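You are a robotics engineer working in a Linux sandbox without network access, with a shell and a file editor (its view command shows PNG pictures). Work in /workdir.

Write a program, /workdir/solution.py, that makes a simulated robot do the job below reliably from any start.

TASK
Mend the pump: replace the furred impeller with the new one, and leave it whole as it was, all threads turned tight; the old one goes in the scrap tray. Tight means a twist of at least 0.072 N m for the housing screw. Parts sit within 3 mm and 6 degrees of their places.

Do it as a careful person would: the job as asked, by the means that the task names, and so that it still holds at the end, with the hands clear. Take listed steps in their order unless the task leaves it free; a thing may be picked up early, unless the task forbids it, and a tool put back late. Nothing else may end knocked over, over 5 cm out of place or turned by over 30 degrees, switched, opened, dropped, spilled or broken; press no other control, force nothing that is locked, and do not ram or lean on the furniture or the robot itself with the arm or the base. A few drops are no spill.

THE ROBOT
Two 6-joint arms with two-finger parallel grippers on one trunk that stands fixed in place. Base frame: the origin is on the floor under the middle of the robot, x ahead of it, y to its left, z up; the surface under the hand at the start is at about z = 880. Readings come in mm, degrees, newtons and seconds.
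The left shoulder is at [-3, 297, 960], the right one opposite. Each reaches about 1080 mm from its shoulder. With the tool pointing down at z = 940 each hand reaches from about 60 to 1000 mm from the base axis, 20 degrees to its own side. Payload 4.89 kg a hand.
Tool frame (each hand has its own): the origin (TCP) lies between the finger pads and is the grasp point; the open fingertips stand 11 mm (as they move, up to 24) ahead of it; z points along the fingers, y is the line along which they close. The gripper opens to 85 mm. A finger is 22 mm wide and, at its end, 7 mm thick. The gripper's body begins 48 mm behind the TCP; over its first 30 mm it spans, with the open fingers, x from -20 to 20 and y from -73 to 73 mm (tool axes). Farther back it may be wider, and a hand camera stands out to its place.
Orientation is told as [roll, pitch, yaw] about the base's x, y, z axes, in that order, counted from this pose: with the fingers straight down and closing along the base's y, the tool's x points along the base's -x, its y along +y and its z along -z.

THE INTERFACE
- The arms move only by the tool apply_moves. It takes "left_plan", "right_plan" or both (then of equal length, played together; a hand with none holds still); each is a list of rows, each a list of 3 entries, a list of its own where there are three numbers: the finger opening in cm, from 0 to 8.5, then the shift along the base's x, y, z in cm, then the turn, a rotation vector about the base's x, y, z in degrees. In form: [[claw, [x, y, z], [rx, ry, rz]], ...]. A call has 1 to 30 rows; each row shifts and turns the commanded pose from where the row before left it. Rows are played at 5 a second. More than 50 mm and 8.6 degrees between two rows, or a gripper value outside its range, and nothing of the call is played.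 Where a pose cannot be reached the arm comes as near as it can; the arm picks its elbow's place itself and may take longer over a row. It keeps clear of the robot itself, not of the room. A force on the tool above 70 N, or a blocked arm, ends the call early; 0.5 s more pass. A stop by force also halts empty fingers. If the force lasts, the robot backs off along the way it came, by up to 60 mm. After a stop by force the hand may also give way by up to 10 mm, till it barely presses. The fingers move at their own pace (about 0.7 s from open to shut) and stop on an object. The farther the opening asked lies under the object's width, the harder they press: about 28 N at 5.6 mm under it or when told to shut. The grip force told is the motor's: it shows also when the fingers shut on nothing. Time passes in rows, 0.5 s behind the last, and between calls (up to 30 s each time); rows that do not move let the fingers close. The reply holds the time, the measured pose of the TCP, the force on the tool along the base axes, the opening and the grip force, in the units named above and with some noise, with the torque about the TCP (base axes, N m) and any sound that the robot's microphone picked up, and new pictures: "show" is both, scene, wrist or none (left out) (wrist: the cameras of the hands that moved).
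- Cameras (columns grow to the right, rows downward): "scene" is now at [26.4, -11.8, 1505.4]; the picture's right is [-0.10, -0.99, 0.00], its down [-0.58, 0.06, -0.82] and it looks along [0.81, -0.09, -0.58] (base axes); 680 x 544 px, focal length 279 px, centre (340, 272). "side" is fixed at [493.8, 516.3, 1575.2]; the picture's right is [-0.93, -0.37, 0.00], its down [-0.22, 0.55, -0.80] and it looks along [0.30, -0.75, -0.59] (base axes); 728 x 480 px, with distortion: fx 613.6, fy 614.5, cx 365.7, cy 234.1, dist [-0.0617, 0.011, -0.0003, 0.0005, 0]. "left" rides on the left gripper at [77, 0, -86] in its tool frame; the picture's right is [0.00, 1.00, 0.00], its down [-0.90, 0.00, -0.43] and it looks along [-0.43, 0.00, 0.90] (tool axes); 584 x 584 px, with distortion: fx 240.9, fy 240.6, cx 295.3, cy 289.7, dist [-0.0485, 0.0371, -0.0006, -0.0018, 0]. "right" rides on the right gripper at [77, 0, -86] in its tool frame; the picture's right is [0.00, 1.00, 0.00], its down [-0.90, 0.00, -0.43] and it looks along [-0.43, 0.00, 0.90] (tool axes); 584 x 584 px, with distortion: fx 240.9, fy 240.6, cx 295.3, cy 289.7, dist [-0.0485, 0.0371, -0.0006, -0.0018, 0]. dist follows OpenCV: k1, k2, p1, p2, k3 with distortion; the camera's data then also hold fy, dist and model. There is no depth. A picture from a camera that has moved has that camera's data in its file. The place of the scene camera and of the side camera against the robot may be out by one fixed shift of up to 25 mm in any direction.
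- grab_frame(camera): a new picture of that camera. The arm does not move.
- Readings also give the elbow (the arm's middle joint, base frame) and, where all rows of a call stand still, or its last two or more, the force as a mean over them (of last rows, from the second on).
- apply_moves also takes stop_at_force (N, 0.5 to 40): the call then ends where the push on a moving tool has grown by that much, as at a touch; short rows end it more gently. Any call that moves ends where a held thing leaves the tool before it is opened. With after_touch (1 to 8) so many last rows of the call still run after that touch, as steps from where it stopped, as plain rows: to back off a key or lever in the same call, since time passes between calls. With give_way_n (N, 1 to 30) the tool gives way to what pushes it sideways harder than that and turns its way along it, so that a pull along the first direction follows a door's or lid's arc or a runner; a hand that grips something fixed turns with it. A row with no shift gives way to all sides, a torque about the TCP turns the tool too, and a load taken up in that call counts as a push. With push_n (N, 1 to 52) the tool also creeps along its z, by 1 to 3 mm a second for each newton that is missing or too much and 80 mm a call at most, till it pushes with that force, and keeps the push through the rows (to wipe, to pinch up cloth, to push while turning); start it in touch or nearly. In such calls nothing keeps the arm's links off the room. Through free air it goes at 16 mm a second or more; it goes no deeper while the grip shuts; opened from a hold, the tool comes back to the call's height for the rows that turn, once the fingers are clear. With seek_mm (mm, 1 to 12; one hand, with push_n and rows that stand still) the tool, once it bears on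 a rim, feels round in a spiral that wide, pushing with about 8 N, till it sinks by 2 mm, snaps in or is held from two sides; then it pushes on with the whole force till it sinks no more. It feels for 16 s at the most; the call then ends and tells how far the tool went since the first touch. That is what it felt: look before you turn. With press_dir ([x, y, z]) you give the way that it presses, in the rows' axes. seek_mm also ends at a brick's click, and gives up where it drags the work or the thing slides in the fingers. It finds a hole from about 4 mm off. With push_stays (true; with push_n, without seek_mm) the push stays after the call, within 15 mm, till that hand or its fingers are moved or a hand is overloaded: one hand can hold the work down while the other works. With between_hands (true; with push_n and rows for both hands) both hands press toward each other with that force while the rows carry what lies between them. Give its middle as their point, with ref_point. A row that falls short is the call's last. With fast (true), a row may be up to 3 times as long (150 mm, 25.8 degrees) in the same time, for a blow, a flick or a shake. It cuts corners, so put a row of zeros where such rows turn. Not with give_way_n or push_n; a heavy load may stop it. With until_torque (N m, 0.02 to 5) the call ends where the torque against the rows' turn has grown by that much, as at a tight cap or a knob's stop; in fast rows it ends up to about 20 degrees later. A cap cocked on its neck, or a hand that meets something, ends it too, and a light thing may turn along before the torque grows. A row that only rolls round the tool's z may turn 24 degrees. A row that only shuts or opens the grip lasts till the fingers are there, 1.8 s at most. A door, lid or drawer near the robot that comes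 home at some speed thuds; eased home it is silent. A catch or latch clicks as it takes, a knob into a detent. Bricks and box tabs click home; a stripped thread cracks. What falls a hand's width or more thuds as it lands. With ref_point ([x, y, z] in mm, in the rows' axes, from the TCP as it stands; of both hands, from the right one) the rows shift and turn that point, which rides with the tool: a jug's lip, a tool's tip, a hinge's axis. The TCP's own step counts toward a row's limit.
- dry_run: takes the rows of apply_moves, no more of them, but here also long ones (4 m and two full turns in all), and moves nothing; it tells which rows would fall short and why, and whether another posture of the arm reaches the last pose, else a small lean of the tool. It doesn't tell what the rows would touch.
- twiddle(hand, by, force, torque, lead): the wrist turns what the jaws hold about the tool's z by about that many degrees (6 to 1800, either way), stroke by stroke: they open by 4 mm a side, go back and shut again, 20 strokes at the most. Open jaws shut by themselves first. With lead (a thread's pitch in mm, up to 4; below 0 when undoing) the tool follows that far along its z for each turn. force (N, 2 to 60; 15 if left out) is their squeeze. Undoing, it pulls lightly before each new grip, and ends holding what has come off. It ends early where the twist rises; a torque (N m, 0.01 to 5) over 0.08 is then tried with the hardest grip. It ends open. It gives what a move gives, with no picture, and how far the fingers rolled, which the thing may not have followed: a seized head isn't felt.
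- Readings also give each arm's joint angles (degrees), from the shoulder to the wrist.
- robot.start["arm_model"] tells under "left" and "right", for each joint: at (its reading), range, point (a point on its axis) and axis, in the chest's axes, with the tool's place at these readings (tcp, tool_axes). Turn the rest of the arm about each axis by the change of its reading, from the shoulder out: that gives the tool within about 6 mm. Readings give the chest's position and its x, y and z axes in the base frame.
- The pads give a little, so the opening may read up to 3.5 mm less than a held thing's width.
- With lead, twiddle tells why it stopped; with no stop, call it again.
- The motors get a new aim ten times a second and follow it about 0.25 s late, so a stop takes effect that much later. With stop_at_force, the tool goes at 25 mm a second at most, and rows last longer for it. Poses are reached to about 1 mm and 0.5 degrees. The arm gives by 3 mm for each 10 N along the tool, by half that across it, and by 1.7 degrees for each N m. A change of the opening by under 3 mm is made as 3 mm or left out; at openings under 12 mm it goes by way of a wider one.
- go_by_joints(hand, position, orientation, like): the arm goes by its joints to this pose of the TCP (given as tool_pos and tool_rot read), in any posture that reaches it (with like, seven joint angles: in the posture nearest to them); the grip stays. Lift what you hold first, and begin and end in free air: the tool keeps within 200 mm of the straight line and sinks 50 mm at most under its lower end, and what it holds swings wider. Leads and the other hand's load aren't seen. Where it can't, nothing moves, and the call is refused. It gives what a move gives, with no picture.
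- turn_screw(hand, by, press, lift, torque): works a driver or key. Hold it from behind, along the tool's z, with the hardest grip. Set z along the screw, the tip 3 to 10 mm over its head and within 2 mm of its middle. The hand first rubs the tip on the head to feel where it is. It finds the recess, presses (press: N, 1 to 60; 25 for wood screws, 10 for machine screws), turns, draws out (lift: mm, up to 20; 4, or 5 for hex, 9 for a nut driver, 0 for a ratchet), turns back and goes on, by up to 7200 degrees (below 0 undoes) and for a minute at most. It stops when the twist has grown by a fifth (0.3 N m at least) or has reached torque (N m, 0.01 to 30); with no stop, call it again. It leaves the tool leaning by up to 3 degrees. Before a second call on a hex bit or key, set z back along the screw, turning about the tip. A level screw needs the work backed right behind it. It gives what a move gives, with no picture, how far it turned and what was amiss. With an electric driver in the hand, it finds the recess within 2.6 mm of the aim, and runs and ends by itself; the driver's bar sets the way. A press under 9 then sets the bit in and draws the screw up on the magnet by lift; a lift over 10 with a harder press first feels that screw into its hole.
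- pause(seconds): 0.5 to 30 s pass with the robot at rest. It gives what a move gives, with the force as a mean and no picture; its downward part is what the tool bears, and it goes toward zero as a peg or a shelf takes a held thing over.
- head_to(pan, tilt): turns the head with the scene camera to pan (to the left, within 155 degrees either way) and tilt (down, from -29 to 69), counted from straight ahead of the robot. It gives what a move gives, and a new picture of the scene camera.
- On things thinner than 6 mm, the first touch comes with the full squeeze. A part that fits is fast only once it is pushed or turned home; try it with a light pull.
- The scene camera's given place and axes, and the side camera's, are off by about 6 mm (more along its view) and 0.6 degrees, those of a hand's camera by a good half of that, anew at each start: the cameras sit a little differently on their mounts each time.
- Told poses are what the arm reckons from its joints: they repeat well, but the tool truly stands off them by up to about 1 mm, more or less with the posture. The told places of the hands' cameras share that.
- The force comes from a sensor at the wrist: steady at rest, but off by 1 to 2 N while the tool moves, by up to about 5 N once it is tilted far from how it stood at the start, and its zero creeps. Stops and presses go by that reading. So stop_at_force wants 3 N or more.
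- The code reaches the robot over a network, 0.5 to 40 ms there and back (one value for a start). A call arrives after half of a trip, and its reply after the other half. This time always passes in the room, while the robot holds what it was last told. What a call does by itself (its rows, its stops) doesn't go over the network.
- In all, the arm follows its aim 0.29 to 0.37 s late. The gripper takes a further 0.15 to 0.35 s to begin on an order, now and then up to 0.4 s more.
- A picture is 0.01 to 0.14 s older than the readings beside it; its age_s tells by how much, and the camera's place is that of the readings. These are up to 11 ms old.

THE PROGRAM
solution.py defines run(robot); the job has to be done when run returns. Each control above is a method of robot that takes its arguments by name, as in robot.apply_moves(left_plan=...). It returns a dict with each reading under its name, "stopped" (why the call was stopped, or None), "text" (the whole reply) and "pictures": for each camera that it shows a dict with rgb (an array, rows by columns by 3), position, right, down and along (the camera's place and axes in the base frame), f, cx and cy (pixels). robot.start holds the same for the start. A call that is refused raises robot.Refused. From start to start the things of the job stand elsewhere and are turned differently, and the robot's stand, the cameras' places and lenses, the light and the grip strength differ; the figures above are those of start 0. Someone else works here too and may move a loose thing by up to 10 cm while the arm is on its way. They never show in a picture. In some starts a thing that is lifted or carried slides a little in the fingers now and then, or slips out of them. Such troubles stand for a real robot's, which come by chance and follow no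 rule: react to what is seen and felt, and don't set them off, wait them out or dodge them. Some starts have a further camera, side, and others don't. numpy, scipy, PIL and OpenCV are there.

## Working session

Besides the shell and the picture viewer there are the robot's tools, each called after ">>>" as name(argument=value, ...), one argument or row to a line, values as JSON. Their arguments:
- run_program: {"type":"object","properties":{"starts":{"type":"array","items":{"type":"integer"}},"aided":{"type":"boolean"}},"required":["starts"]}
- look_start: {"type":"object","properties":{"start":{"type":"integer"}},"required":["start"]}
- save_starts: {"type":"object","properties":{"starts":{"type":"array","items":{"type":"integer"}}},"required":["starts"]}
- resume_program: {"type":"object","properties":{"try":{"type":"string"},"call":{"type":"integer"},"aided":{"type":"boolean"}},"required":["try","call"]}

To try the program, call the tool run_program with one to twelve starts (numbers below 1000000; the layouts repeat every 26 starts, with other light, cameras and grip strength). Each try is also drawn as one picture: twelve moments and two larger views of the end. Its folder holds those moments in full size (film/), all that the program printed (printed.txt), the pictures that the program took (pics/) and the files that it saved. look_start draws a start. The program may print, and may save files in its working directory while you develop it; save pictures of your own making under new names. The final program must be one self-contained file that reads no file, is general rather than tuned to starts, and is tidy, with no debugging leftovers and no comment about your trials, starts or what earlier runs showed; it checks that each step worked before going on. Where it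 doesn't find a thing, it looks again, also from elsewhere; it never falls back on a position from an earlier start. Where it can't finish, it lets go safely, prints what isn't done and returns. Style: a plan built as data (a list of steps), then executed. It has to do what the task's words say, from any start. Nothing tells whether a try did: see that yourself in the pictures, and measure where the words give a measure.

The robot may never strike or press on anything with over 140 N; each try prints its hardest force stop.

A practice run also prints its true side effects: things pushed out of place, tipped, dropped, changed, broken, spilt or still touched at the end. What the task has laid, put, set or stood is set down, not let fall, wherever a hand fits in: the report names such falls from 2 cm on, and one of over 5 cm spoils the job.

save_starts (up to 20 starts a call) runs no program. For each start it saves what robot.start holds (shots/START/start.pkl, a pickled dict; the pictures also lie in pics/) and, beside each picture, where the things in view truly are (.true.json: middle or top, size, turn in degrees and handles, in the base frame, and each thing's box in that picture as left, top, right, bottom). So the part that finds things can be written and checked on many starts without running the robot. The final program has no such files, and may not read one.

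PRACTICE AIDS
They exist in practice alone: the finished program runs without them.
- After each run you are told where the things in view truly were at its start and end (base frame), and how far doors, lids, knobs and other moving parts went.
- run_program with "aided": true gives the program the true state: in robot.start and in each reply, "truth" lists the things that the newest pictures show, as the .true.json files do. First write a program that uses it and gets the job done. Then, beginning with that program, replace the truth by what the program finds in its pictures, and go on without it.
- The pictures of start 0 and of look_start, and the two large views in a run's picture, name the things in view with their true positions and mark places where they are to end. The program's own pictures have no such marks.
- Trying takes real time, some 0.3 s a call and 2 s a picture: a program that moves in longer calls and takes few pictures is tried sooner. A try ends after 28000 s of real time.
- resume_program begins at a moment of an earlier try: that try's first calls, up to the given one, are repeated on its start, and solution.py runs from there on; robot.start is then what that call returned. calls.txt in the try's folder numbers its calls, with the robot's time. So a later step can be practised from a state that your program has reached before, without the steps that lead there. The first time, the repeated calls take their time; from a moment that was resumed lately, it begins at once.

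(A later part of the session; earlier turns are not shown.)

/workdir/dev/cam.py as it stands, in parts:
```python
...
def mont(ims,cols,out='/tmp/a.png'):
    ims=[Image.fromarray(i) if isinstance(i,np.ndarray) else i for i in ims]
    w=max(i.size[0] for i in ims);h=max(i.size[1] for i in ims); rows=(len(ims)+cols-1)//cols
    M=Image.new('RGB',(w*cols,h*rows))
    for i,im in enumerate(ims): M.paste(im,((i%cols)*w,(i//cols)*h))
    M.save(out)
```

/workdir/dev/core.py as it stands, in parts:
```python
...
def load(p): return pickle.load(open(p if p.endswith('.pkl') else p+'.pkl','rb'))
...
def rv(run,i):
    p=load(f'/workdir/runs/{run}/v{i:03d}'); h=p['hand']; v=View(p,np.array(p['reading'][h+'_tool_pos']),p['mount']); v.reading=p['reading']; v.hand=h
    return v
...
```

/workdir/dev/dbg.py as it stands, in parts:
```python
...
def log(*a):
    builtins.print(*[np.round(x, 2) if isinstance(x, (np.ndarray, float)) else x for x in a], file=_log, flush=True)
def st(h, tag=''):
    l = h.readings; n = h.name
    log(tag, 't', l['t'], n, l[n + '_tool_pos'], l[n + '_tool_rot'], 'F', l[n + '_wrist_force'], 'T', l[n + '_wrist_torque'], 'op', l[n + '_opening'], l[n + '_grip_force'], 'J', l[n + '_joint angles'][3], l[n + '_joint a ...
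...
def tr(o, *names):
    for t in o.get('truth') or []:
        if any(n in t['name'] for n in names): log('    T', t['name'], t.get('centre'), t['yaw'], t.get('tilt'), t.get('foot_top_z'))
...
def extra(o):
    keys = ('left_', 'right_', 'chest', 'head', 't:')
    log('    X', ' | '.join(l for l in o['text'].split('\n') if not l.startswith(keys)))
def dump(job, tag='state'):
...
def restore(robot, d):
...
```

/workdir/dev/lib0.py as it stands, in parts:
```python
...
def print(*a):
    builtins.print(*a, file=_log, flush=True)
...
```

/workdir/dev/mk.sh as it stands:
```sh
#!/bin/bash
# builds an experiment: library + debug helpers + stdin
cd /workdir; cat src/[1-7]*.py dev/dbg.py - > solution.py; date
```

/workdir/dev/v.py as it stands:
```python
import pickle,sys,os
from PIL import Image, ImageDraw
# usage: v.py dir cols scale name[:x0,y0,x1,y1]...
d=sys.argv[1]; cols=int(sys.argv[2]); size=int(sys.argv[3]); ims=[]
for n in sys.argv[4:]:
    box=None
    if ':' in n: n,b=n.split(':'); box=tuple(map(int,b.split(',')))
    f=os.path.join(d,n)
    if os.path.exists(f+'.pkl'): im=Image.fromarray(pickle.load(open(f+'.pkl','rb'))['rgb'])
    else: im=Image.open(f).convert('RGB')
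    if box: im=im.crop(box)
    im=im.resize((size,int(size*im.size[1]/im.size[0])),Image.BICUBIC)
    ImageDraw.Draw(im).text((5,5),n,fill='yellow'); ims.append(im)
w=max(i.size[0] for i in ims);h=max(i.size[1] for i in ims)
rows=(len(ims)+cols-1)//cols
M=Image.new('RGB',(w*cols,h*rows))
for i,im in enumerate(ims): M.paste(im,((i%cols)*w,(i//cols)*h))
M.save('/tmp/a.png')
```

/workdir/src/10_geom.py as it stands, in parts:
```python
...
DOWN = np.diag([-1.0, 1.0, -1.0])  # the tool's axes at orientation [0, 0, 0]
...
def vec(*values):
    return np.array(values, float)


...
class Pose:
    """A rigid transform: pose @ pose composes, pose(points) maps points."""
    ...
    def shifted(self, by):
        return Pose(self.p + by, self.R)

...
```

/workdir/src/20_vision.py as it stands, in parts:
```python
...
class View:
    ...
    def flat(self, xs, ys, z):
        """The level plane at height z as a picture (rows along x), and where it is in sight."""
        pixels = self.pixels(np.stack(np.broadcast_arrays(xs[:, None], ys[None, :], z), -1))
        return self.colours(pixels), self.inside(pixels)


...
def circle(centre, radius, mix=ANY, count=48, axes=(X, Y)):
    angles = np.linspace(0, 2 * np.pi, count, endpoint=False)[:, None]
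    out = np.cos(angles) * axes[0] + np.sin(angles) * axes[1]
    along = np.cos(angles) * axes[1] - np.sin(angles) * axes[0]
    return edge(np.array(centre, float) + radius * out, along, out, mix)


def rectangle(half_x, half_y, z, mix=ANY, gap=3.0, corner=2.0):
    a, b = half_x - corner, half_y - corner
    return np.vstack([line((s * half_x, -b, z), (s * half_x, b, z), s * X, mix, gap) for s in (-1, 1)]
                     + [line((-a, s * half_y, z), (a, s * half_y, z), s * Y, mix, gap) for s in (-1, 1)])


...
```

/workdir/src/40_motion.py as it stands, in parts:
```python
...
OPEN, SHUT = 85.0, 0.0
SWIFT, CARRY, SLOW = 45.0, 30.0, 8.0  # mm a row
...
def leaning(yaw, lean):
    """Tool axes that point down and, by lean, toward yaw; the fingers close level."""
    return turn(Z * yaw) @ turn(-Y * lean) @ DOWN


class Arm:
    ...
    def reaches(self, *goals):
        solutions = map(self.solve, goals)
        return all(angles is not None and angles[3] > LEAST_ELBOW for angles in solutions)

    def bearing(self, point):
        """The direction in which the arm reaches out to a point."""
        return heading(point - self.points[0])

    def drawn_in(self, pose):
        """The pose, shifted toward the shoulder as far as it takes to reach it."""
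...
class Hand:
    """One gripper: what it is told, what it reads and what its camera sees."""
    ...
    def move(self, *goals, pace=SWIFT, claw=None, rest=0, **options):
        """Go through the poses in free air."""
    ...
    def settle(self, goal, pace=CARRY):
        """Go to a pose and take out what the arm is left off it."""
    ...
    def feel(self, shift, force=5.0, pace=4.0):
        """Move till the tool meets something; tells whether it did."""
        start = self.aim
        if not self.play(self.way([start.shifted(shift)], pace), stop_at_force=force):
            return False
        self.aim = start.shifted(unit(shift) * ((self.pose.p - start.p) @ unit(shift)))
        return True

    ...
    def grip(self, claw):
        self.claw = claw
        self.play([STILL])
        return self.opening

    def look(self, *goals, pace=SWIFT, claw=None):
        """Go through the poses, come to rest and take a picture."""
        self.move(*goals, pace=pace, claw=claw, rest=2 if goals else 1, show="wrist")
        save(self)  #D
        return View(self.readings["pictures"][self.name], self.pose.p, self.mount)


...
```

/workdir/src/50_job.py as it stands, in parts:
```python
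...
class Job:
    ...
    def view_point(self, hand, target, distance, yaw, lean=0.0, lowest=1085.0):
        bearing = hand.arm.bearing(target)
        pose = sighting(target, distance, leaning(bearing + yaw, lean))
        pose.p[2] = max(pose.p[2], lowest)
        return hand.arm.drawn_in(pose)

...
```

View /tmp/a.png

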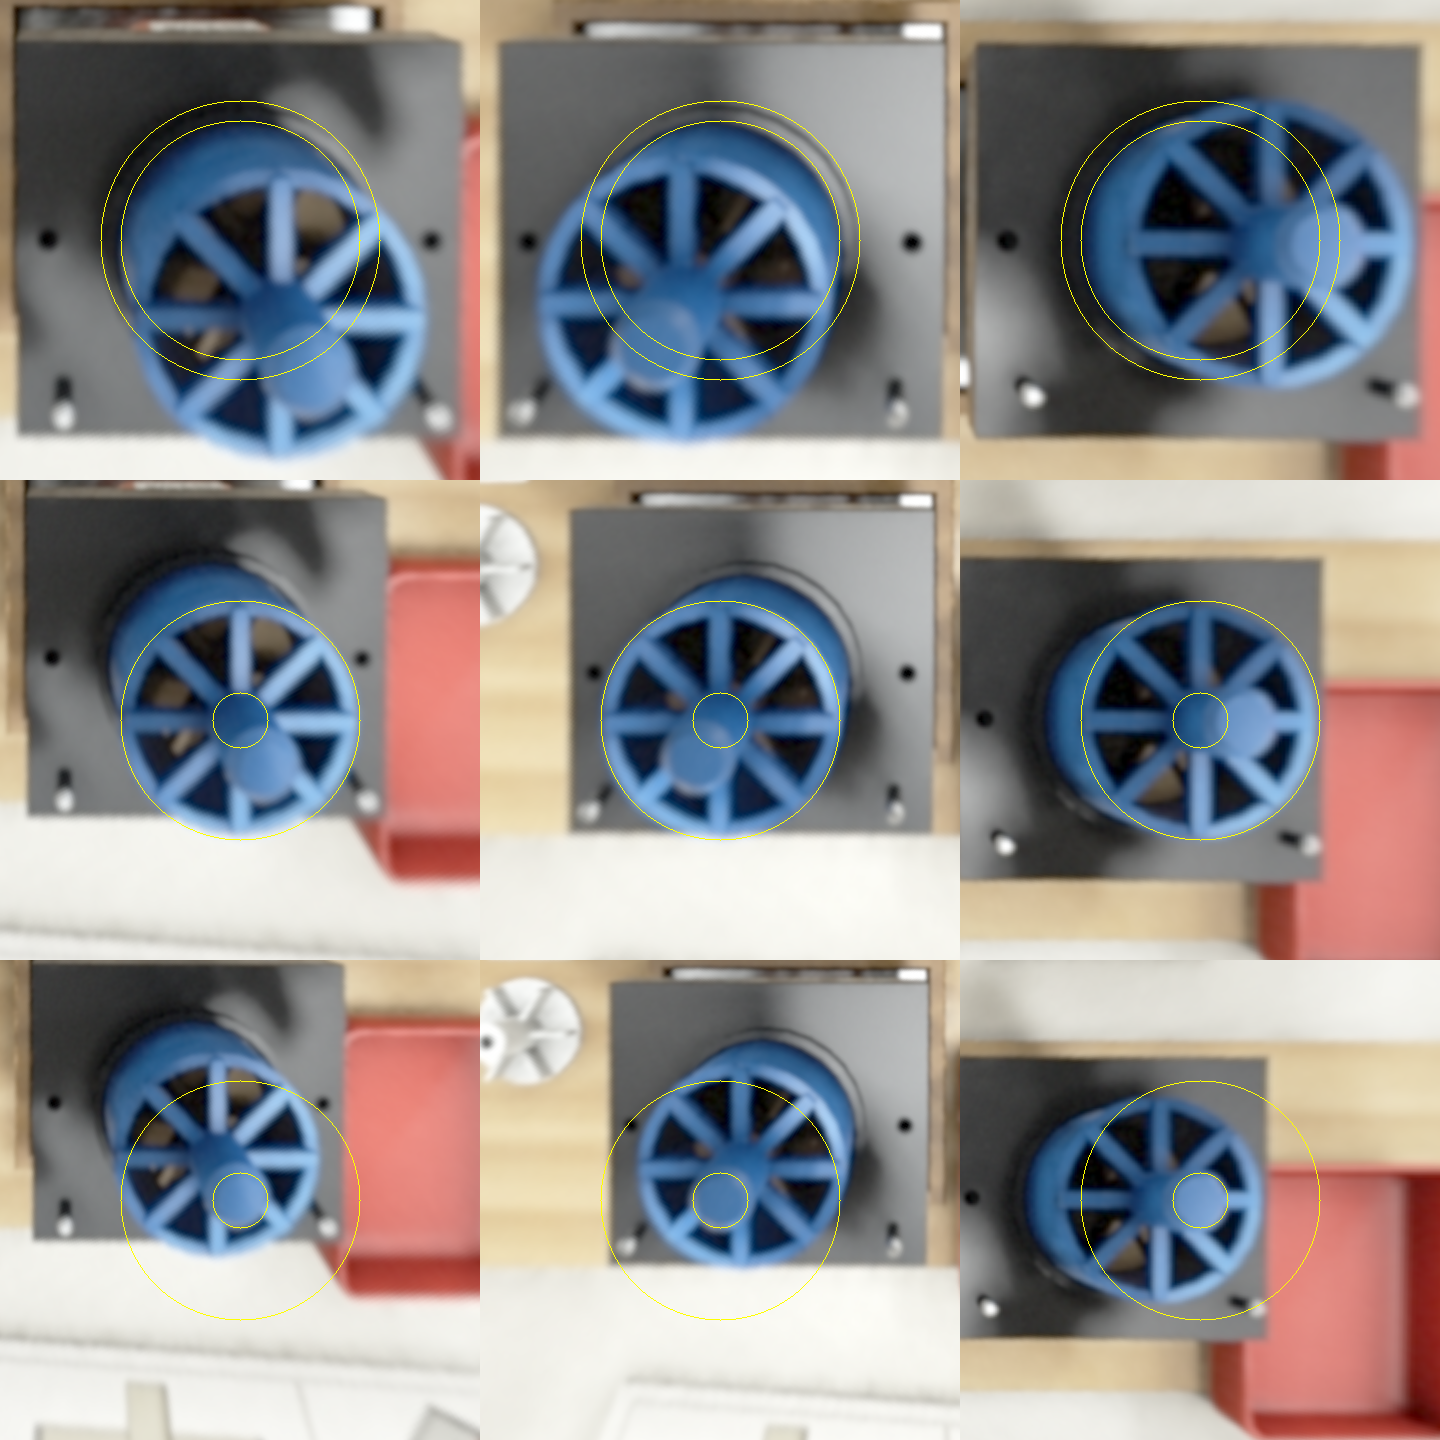

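```bash
cd /workdir; cat > /tmp/r.py <<'E'
def run(robot):
    job = restore(robot, STATE)
    h = job.main
    def scene(*n): tr(robot.grab_frame(camera='scene'), *(n or ('motor', 'strainer', 'impeller')))
    axes = DOWN
    grasp = Pose(job.pump(Z * 36) - axes[:, 2] * 23, axes)
    h.look(h.arm.drawn_in(grasp.shifted(Z * 40)), claw=36)
    h.settle(grasp, SLOW); st(h, 'at')
    h.grip(SHUT); st(h, 'grip'); h.look()
    for k in range(6):
        h.move(h.aim.shifted(Z * 2), rest=2); st(h, 'lift'); extra(h.readings)
    scene()
    h.move(h.aim.shifted(Z * 36), pace=4, rest=2); st(h, 'lift'); h.look(); scene()
    place = vec(630, job.pump.p[1] - 110, 880)
    over = h.aim.shifted((place - job.pump.p) * vec(1, 1, 0))
    h.move(over, pace=15); h.move(over.shifted(-Z * 105), pace=15, rest=2); st(h, 'low')
    h.feel(-Z * 35, 4, 2); st(h, 'down'); scene()
    h.grip(36); h.look(h.aim.shifted(Z * 30), pace=SLOW); h.move(h.aim.shifted(Z * 110)); scene()
    dump(job, 'bare')
    for dist, yaw, lean in ((150, 0, 0), (130, -60, 15), (130, 60, 15)):
        h.look(job.view_point(h, job.pump(Z * 15), dist, yaw, lean, 1020), claw=OPEN)
    h.move(h.arm.drawn_in(Pose(job.pump(Z * 90), DOWN)), claw=40)
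    grasp = Pose(job.pump(Z * 17) - axes[:, 2] * 23, axes)
    h.look(grasp.shifted(Z * 25))
    log(h.feel(-Z * 40, 4, 2)); st(h, 'on vanes')
    h.move(h.aim.shifted(Z * 2.5), rest=1)
    h.grip(SHUT); st(h, 'grip'); h.look()
    for k in range(10):
        h.move(h.aim.shifted(Z * 2), rest=2); st(h, 'lift'); extra(h.readings)
    scene()
    h.move(h.aim.shifted(Z * 25), pace=4, rest=2); st(h, 'lift'); h.look(); scene()
    dump(job, 'old')
    h.move(h.aim.shifted(vec(-120, -100, 40)))
    o = job.helper
    for dist, yaw, lean in ((150, 0, 0), (130, -60, 15), (130, 30, 15)):
        o.look(job.view_point(o, job.pump(Z * 15), dist, yaw, lean, 1040))
E
(echo "STATE = $(cat runs/015_start9/open.txt)"; cat /tmp/r.py) | dev/mk.sh
```

```text
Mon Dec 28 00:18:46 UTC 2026
```

>>> resume_program(
  try="015_start9",
  call=180,
  aided=true,
)

```text
start 9: the program ran to its end; ended at 483 s after 50 calls; force stops 0; side effects: drainpump worn is still touched; drainpump driver is still touched; picture: runs/016_start9/film.png
truly, at the start (base frame, mm): new impeller middle [775.0, -150.0, 903.0], turned -90.0 degrees; strainer middle [795.0, -20.0, 981.0], turned -90.0 degrees; pump housing middle [786.0, -20.0, 998.0], turned -90.0 degrees; housing screw middle [795.0, 28.0, 957.0], turned -90.0 degrees; housing screw middle [795.0, -68.0, 957.0], turned -90.0 degrees; drainpump scrap top [841.0, 103.0, 894.0], turned -180.0 degrees; cross screwdriver middle [855.0, -195.0, 905.0], turned -90.0 degrees; pump motor middle [795.0, -20.0, 934.0], turned -90.0 degrees; scrap tray middle [841.0, 103.0, 904.0], turned -180.0 degrees
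truly, at the end (base frame, mm): new impeller middle [775.0, -150.0, 903.0], turned -90.0 degrees; strainer middle [630.0, -131.0, 905.0], turned -90.0 degrees; pump housing middle [616.0, 9.0, 922.0], turned -90.0 degrees; housing screw middle [624.0, 57.0, 888.0], turned 109.0 degrees; housing screw middle [624.0, -39.0, 888.0], turned -167.0 degrees; furred impeller middle [676.0, -121.0, 1055.0], turned -90.0 degrees; drainpump scrap top [841.0, 103.0, 894.0], turned -180.0 degrees; cross screwdriver middle [808.0, -23.0, 1029.0], turned -178.0 degrees; pump motor middle [795.0, -20.0, 934.0], turned -90.0 degrees; drain pump job board middle [805.0, -20.0, 893.0], turned -90.0 degrees; scrap tray middle [841.0, 103.0, 904.0], turned -180.0 degrees; drain pump leaflet middle [1060.0, 94.0, 1013.0], turned -94.0 degrees; washed stamp middle [950.0, -360.0, 915.0], turned -90.0 degrees; ticket printer power switch middle [1104.0, -300.0, 944.0], turned to -0.0 degrees (shut 0.0, open 24.0); ticket printer print key middle [1145.0, -298.0, 992.0], slid to -0.0 (shut 0.0, open 3.0); ticket printer middle [1200.0, -260.0, 935.0], turned -90.0 degrees
truly, parts that move: ticket printer power switch turns from 0 (shut) to 24 (open) degrees: -0 at the start, -0 to -0 on the way, -0 at the end; ticket printer print key slides from 0 (shut) to 3 (open) mm: -0 at the start, -0 to -0 on the way, -0 at the end; ticket printer lid turns from 0 (shut) to 95 (open) degrees: -0 at the start, -0 to -0 on the way, -0 at the end; tickets drawer slides from 0 (shut) to 390 (open) mm: 0 at the start, 0 to 0 on the way, 0 at the end
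```

```bash
cd /workdir; cut -c1-210 runs/016_start9/log.txt | grep -v "X *$"; python3 dev/v.py runs/016_start9 3 500 v001:150,150,450,450 v002:150,150,450,450 v005:150,100,450,400 v006:150,100,450,400 v007:150,100,450,400 v009:150,150,450,450 v011:150,100,450,400 v012:150,100,450,400 v013:150,100,450,400
```

```text
  pic 1 right
at t 407.4 right [795.8, -20.2, 1014.0] [-0.1, 0.0, 0.1] F [-0.1, 0.3, -0.5] T [-0.06, -0.02, 0.03] op 36.0 0.0 J 32.3 19.3 
grip t 408.6 right [795.8, -20.2, 1014.1] [-0.1, 0.0, 0.1] F [-0.5, 0.5, -0.4] T [-0.08, -0.08, 0.03] op 15.9 38.8 J 32.3 19.3 
  pic 2 right
lift t 410.7 right [795.8, -20.3, 1015.9] [-0.1, 0.1, 0.1] F [-0.1, -0.1, -0.8] T [-0.01, -0.03, 0.02] op 15.9 39.5 J 31.9 19.3 
    X right joints allow a turn about the tool's z of: [150.0, -190.0]
lift t 412.0 right [795.7, -20.3, 1017.8] [-0.1, 0.0, 0.1] F [0.1, 0.1, -2.2] T [-0.02, 0.0, 0.0] op 15.9 38.9 J 31.5 19.3 
    X right joints allow a turn about the tool's z of: [150.0, -190.0]
lift t 413.2 right [795.9, -20.3, 1019.7] [-0.1, 0.0, 0.1] F [0.4, 0.7, -1.2] T [-0.11, 0.05, 0.0] op 15.9 38.4 J 31.1 19.3 
    X right joints allow a turn about the tool's z of: [150.0, -190.0]
lift t 414.5 right [795.8, -20.3, 1021.7] [-0.1, 0.1, 0.1] F [-0.2, 0.6, -1.2] T [-0.1, -0.04, 0.0] op 15.9 39.2 J 30.7 19.3 
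    X right joints allow a turn about the tool's z of: [150.0, -190.0]
lift t 415.7 right [795.8, -20.2, 1023.8] [-0.1, 0.1, 0.1] F [-0.4, 0.1, -0.8] T [-0.03, -0.06, 0.0] op 15.9 39.0 J 30.3 19.3 
    X right joints allow a turn about the tool's z of: [150.0, -190.0]
lift t 416.9 right [796.1, -20.1, 1026.6] [-0.1, 0.0, 0.1] F [0.0, -0.2, -1.2] T [0.0, -0.01, -0.02] op 15.9 38.9 J 29.7 19.3 
    X right joints allow a turn about the tool's z of: [150.0, -190.0]
    T new impeller [775.0, -150.0, 903.0] -90.0 0 [890.0, 917.0]
    T strainer [795.0, -20.0, 993.0] -90.0 0 [968.0, 1018.0]
    T furred impeller [795.0, -20.0, 969.0] -90.0 0 [956.0, 983.0]
    T pump motor [795.0, -20.0, 934.0] -90.0 0 [890.0, 978.0]
lift t 419.8 right [795.7, -20.3, 1062.2] [-0.1, 0.0, 0.1] F [0.2, 0.2, -1.8] T [-0.05, 0.01, -0.01] op 15.9 38.8 J 20.3 19.3 
  pic 3 right
    T new impeller [775.0, -150.0, 903.0] -90.0 0 [890.0, 917.0]
    T strainer [795.0, -20.0, 1029.0] -90.0 0 [1004.0, 1054.0]
    T furred impeller [795.0, -20.0, 969.0] -90.0 0 [956.0, 983.0]
    T pump motor [795.0, -20.0, 934.0] -90.0 0 [890.0, 978.0]
low t 426.6 right [630.4, -130.9, 957.3] [-0.1, 0.0, 0.1] F [0.0, 0.1, -0.4] T [-0.01, -0.01, 0.02] op 15.9 38.9 J 90.1 14.8 
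down t 429.7 right [630.5, -130.8, 938.1] [-0.1, 0.0, 0.1] F [-0.5, 0.4, -0.5] T [-0.06, -0.11, 0.02] op 15.9 38.4 J 91.7 14.8 stopped in row 13 (right hand): the force on the tool changed by as much as was ask
    T new impeller [775.0, -150.0, 903.0] -90.0 0 [890.0, 917.0]
    T strainer [630.0, -131.0, 905.0] -90.0 0 [880.0, 930.0]
    T furred impeller [795.0, -20.0, 969.0] -90.0 0 [956.0, 983.0]
    T pump motor [795.0, -20.0, 934.0] -90.0 0 [890.0, 978.0]
  pic 4 right
    T new impeller [775.0, -150.0, 903.0] -90.0 0 [890.0, 917.0]
    T strainer [630.0, -131.0, 905.0] -90.0 0 [880.0, 930.0]
    T furred impeller [795.0, -20.0, 969.0] -90.0 0 [956.0, 983.0]
    T pump motor [795.0, -20.0, 934.0] -90.0 0 [890.0, 978.0]
DUMP bare t 434.1
  pic 5 right
  pic 6 right
  pic 7 right
  pic 8 right
True
on vanes t 451.8 right [795.8, -21.0, 990.5] [0.1, -0.2, 0.0] F [-1.5, 0.0, 2.8] T [-0.05, -0.03, 0.02] op 40.0 0.1 J 37.0 19.3 stopped in row 18 (right hand): the force on the tool changed by as much as was as
grip t 454.3 right [795.8, -20.9, 992.7] [0.1, -0.2, 0.0] F [-0.7, 0.1, -1.2] T [-0.02, -0.11, 0.0] op 15.9 38.8 J 36.7 19.3 
  pic 9 right
lift t 456.4 right [796.0, -20.7, 994.3] [0.1, -0.2, 0.0] F [0.1, 0.5, -1.5] T [-0.08, -0.01, 0.0] op 15.9 38.2 J 36.4 19.3 
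    X right joints allow a turn about the tool's z of: [150.0, -190.0]
lift t 457.7 right [795.7, -21.0, 996.3] [0.1, -0.2, 0.0] F [0.1, 0.4, -0.9] T [-0.06, 0.01, -0.01] op 15.9 39.3 J 36.0 19.3 
    X right joints allow a turn about the tool's z of: [150.0, -190.0]
lift t 458.9 right [795.8, -20.7, 998.2] [0.1, -0.2, 0.0] F [0.1, 0.4, -0.9] T [-0.06, 0.02, 0.0] op 15.9 39.3 J 35.7 19.3 
    X right joints allow a turn about the tool's z of: [150.0, -190.0]
lift t 460.2 right [795.4, -20.7, 1000.2] [0.2, -0.3, 0.0] F [2.1, 2.3, -0.5] T [-0.06, -0.05, -0.01] op 15.9 38.9 J 35.9 19.3 
    X right joints allow a turn about the tool's z of: [150.0, -190.0]
lift t 461.4 right [795.6, -20.9, 1002.4] [0.1, -0.2, 0.0] F [0.3, 0.2, -0.6] T [0.0, 0.0, -0.01] op 15.9 38.4 J 35.2 19.3 
    X right joints allow a turn about the tool's z of: [150.0, -190.0]
lift t 462.7 right [795.6, -20.7, 1004.5] [0.1, -0.2, 0.0] F [-0.2, 0.4, -0.6] T [-0.05, -0.04, -0.02] op 15.9 38.8 J 34.8 19.3 
    X right joints allow a turn about the tool's z of: [150.0, -190.0]
lift t 463.9 right [795.7, -20.8, 1006.5] [0.1, -0.2, 0.0] F [0.2, 0.5, -0.8] T [-0.09, 0.0, 0.0] op 15.9 38.9 J 34.4 19.3 
    X right joints allow a turn about the tool's z of: [150.0, -190.0]
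lift t 465.1 right [795.7, -21.1, 1008.6] [0.1, -0.2, 0.0] F [-0.1, 0.3, -0.9] T [-0.05, -0.04, 0.0] op 15.9 39.0 J 34.1 19.3 
    X right joints allow a turn about the tool's z of: [150.0, -190.0]
lift t 466.4 right [795.8, -20.8, 1010.3] [0.1, -0.2, 0.0] F [0.1, 0.2, -0.9] T [-0.03, 0.0, 0.0] op 15.9 38.7 J 33.7 19.3 
    X right joints allow a turn about the tool's z of: [150.0, -190.0]
lift t 467.6 right [795.7, -20.9, 1012.0] [0.1, -0.2, 0.0] F [0.0, -0.2, -1.0] T [0.02, -0.01, -0.01] op 15.9 39.1 J 33.4 19.3 
    X right joints allow a turn about the tool's z of: [150.0, -190.0]
    T new impeller [775.0, -150.0, 903.0] -90.0 0 [890.0, 917.0]
    T strainer [630.0, -131.0, 905.0] -90.0 0 [880.0, 930.0]
    T furred impeller [795.0, -21.0, 989.0] -90.0 0 [976.0, 1003.0]
    T pump motor [795.0, -20.0, 934.0] -90.0 0 [890.0, 978.0]
lift t 470.1 right [795.7, -20.7, 1037.8] [0.1, -0.2, 0.0] F [-0.2, 0.1, -1.1] T [-0.03, -0.03, 0.0] op 15.9 39.0 J 28.0 19.3 
  pic 10 right
    T new impeller [775.0, -150.0, 903.0] -90.0 0 [890.0, 917.0]
    T strainer [630.0, -131.0, 905.0] -90.0 0 [880.0, 930.0]
    T furred impeller [795.0, -21.0, 1015.0] -90.0 0 [1001.0, 1028.0]
    T pump motor [795.0, -20.0, 934.0] -90.0 0 [890.0, 978.0]
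DUMP old t 470.9
  pic 11 left
  pic 12 left
  pic 13 left
```

View /tmp/a.png

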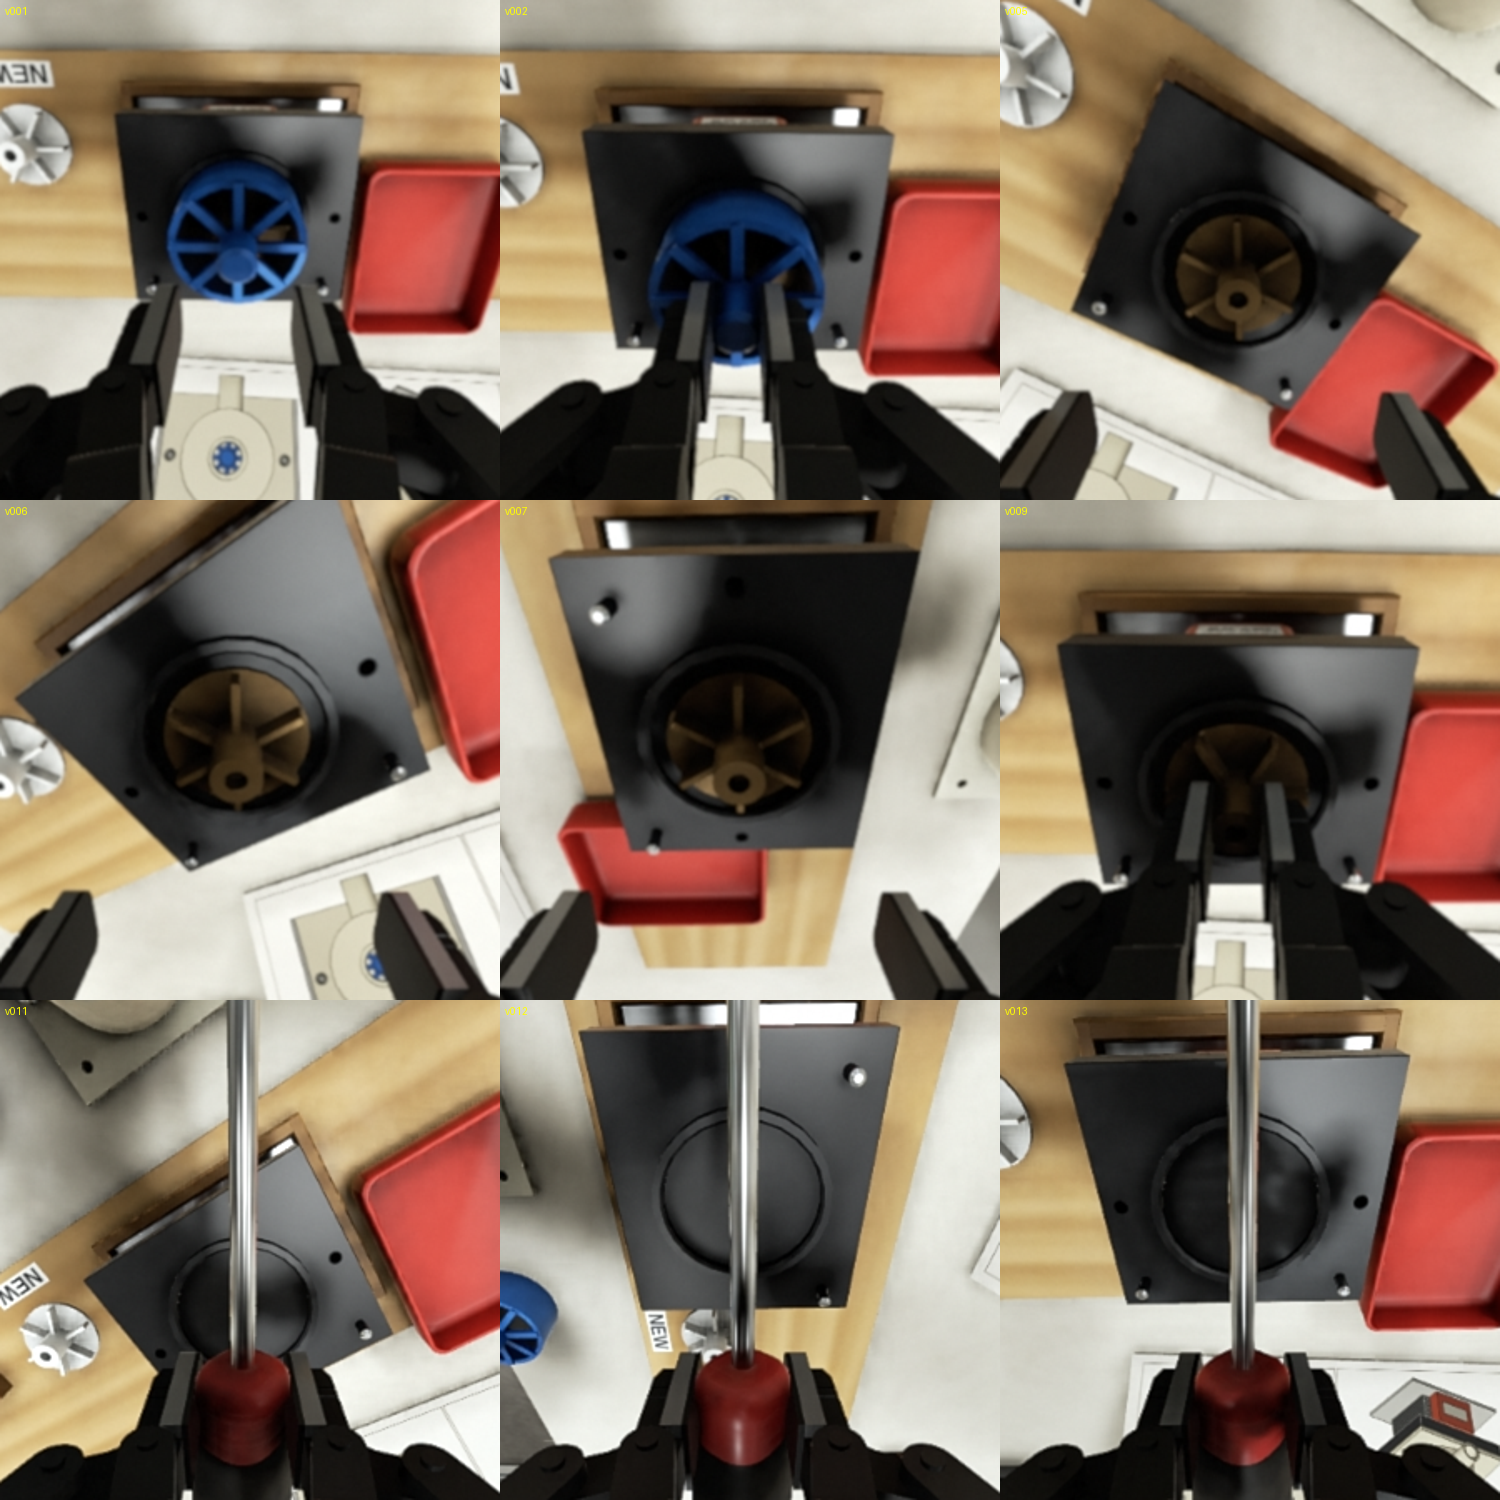

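```bash
cd /workdir; cat > /tmp/t.py <<'E'
import sys; sys.path.insert(0,'dev')
from core import *
views=[rv('016_start9',i) for i in (5,6,7)]
ims=[]
for z in (3,13,27):
    for v in views:
        xs=np.arange(-40,40,1/6)+795; ys=np.arange(-40,40,1/6)-20
        im,_=v.flat(xs,ys,956+z); im=np.clip(255*(np.clip(im*1.8,0,255)/255)**.5,0,255).astype(np.uint8).copy()
        for r in {3:(25,31,34),13:(24,),27:(3.5,8)}[z]: cv2.circle(im,(240,240),int(r*6),(255,255,0),1)
        ims.append(im)
mont(ims,3)
E
python3 /tmp/t.py
```

```text
(no output)
```

View /tmp/a.png

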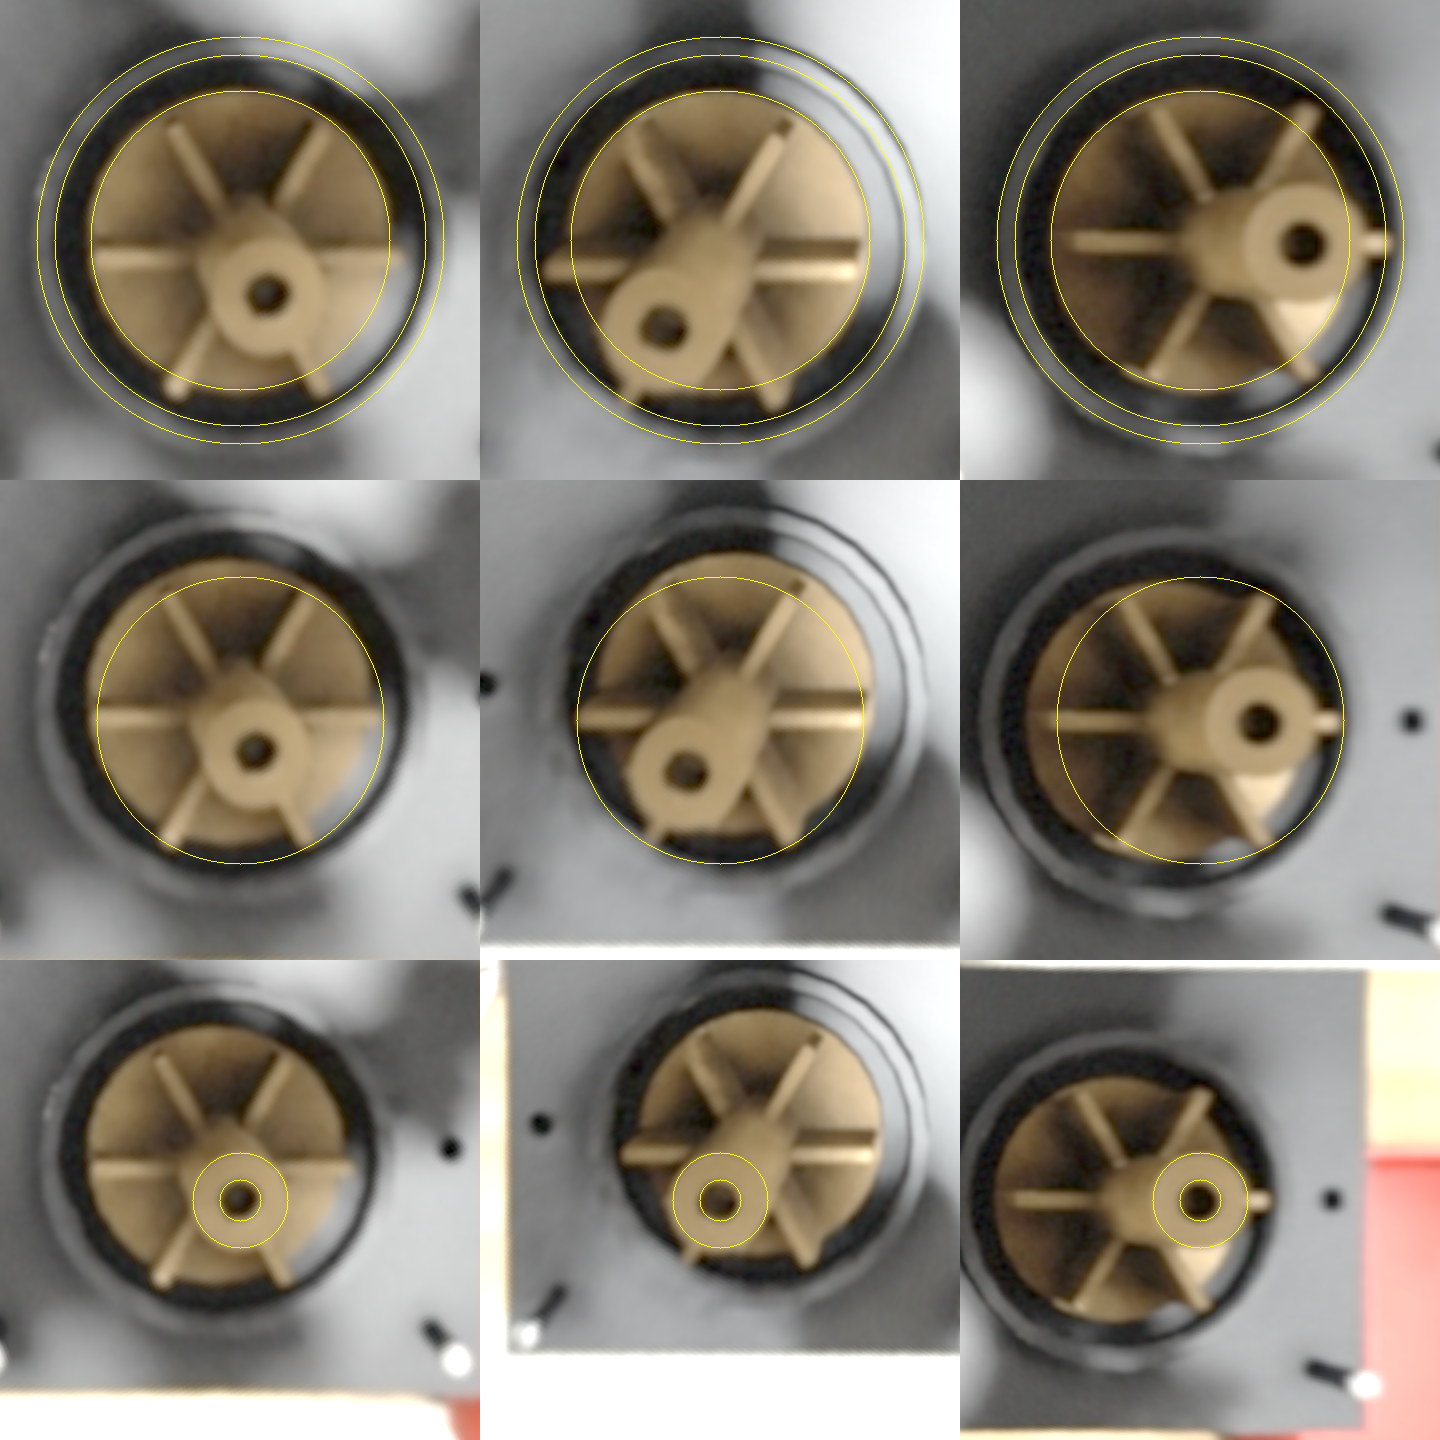

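```bash
cd /workdir; cat > /tmp/t.py <<'E'
import sys; sys.path.insert(0,'dev')
from core import *
views=[rv('016_start9',i) for i in (1,5,6)]
ims=[]
for v in views:
    xs=np.arange(-80,80,1/3)+841; ys=np.arange(-80,80,1/3)+103
    im,_=v.flat(xs,ys,918); im=np.clip(im,0,255).astype(np.uint8).copy()
    cv2.rectangle(im,(240-int(47.5*3),240-180),(240+int(47.5*3),240+180),(255,255,0),1)
    ims.append(im)
for z in (2.5,27):
  for v in views:
    xs=np.arange(-40,40,1/6)+775; ys=np.arange(-40,40,1/6)-150
    im,_=v.flat(xs,ys,890+z); im=np.clip(im,0,255).astype(np.uint8).copy()
    for r in {2.5:(25,),13:(24,),27:(3.2,8)}[z]: cv2.circle(im,(240,240),int(r*6),(255,0,255),1)
    ims.append(im)
mont(ims,3)
E
python3 /tmp/t.py; python3 - <<'E'
import json,glob
for s in range(26):
    t=json.load(open(glob.glob(f'/workdir/shots/{s}/pics/*scene*.true.json')[0]))
    t=t if isinstance(t,list) else t.get('things',t)
    d={x['name']:x for x in t}
    P=d['pump motor'].get('centre') or d['pump motor'].get('middle')
    f=lambda n:( [round(a-b) for a,b in zip(d[n]['centre'],P[:2]+[0])], d[n]['yaw'], d[n].get('tilt')) if n in d else None
    print(s,P[:2],'new',f('new impeller'),'tray',f('scrap tray'),'drv',f('cross screwdriver'))
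E
```

```text
Traceback (most recent call last):
  File "<stdin>", line 6, in <module>
KeyError: 'pump motor'
```

View /tmp/a.png

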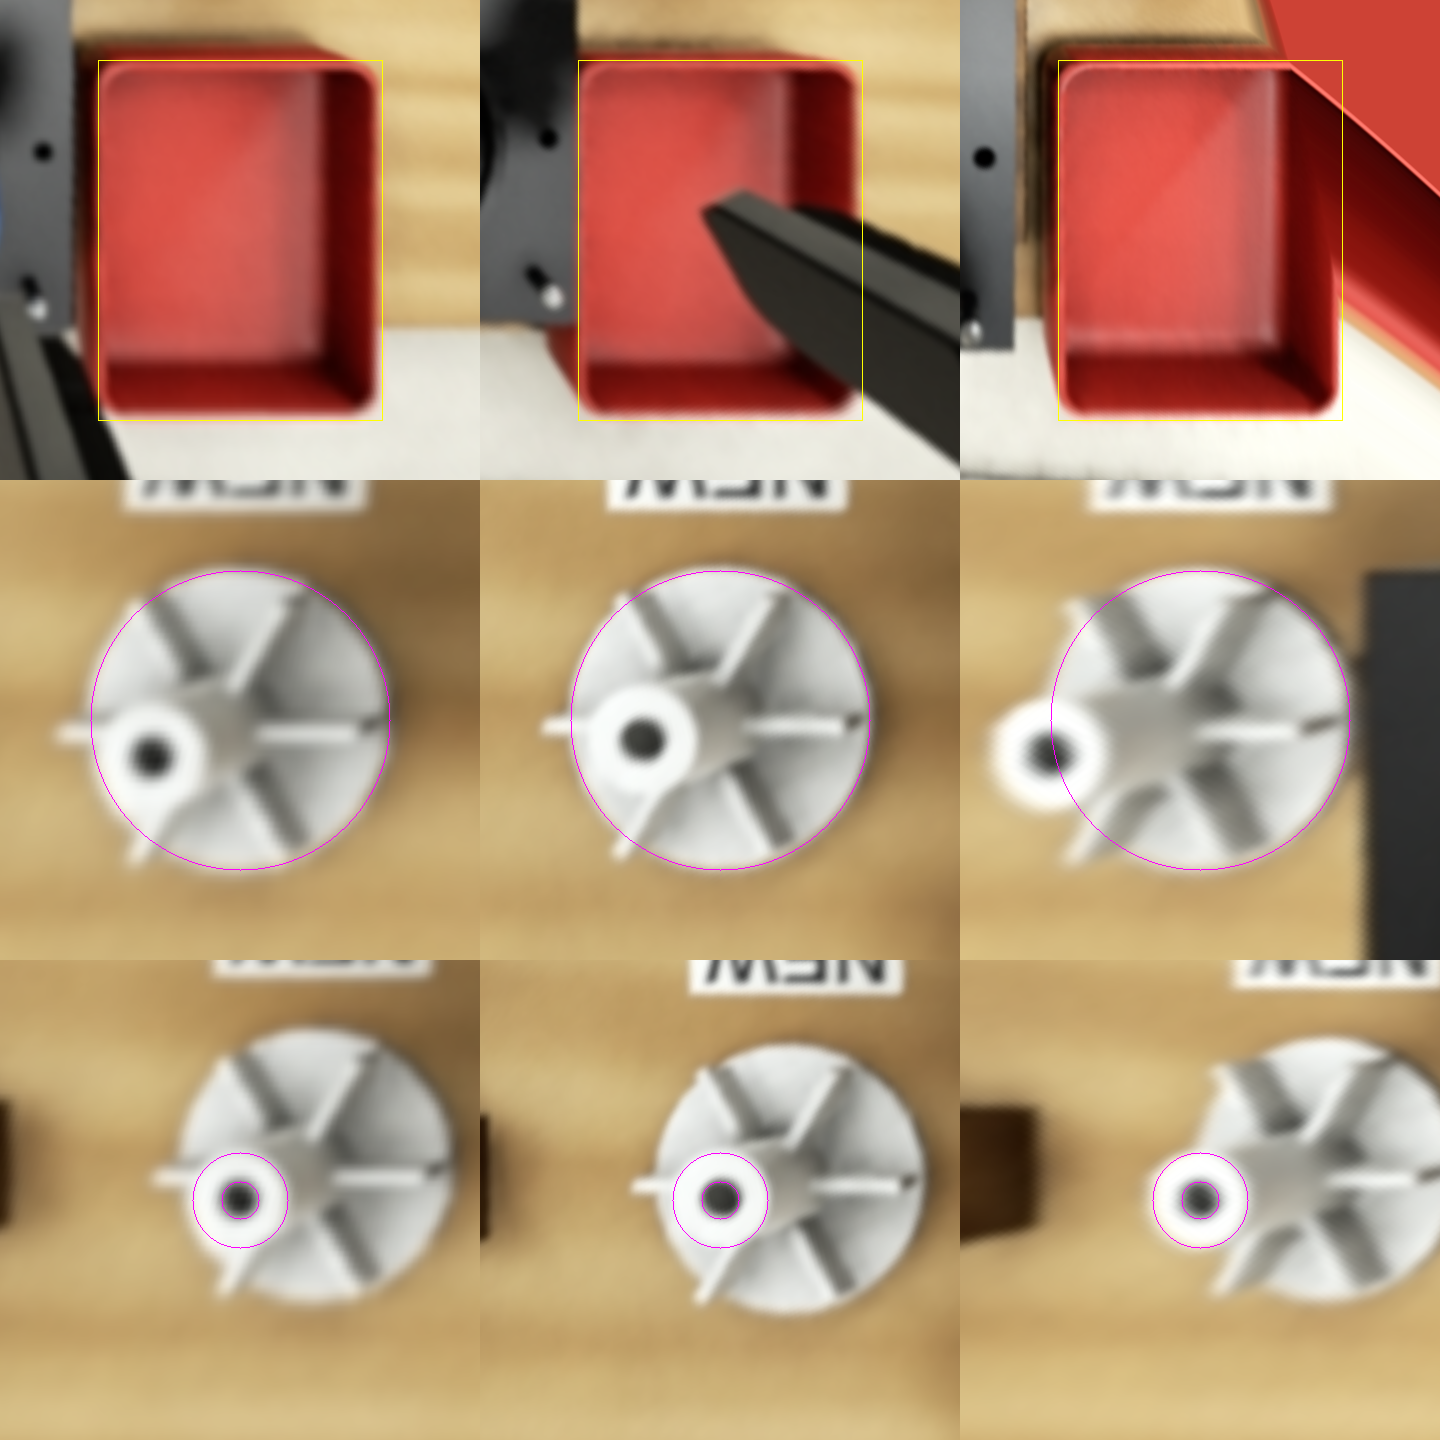

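```bash
cd /workdir; ls shots/0 shots/0/pics; cat > /tmp/t.py <<'E'
import sys,json; sys.path.insert(0,'dev')
from core import *
def things(s):
    d={}
    for f in glob.glob(f'/workdir/shots/{s}/**/*.true.json',recursive=True):
        t=json.load(open(f)); t=t if isinstance(t,list) else t.get('things',t)
        for x in t: d[x['name']]=x
    return d
for s in range(26):
    d=things(s); S=load(f'shots/{s}/start')
    P=np.array(d['pump housing']['centre'][:2]+[0])+[9,0,0]
    f=lambda n:( [round(a) for a in d[n]['centre']-P], d[n]['yaw'], d[n].get('tilt')) if n in d else None
    hands={n:Hand(None,n,S) for n in('left','right')}
    def need(h,p):
        for lean in range(0,50,2):
            ax=leaning(h.arm.bearing(p),lean)
            if h.arm.reaches(Pose(p-23*ax[:,2],ax),Pose(p-23*ax[:,2]+Z*45,ax)): return lean
    out=[]
    for n,h in hands.items():
        out.append((n[0],[need(h,np.array(p,float)) for p in (P+[0,0,972],d['new impeller']['centre'],d['scrap tray']['centre'])]))
    print(s,P[:2],'new',f('new impeller'),'tray',f('scrap tray'),'drv',f('cross screwdriver'),out, 'side' in S['pictures'])
E
python3 /tmp/t.py
```

```text
shots/0:
pics
start.pkl

shots/0/pics:
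000_left.json
000_left.png
000_left.true.json
000_right.json
000_right.png
000_right.true.json
000_scene.json
000_scene.png
000_scene.true.json
000_side.json
000_side.png
000_side.true.jsonTraceback (most recent call last):
  File "/tmp/t.py", line 20, in <module>
    out.append((n[0],[need(h,np.array(p,float)) for p in (P+[0,0,972],d['new impeller']['centre'],d['scrap tray']['centre'])]))
                                                                                                  ~^^^^^^^^^^^^^^
KeyError: 'scrap tray'
```

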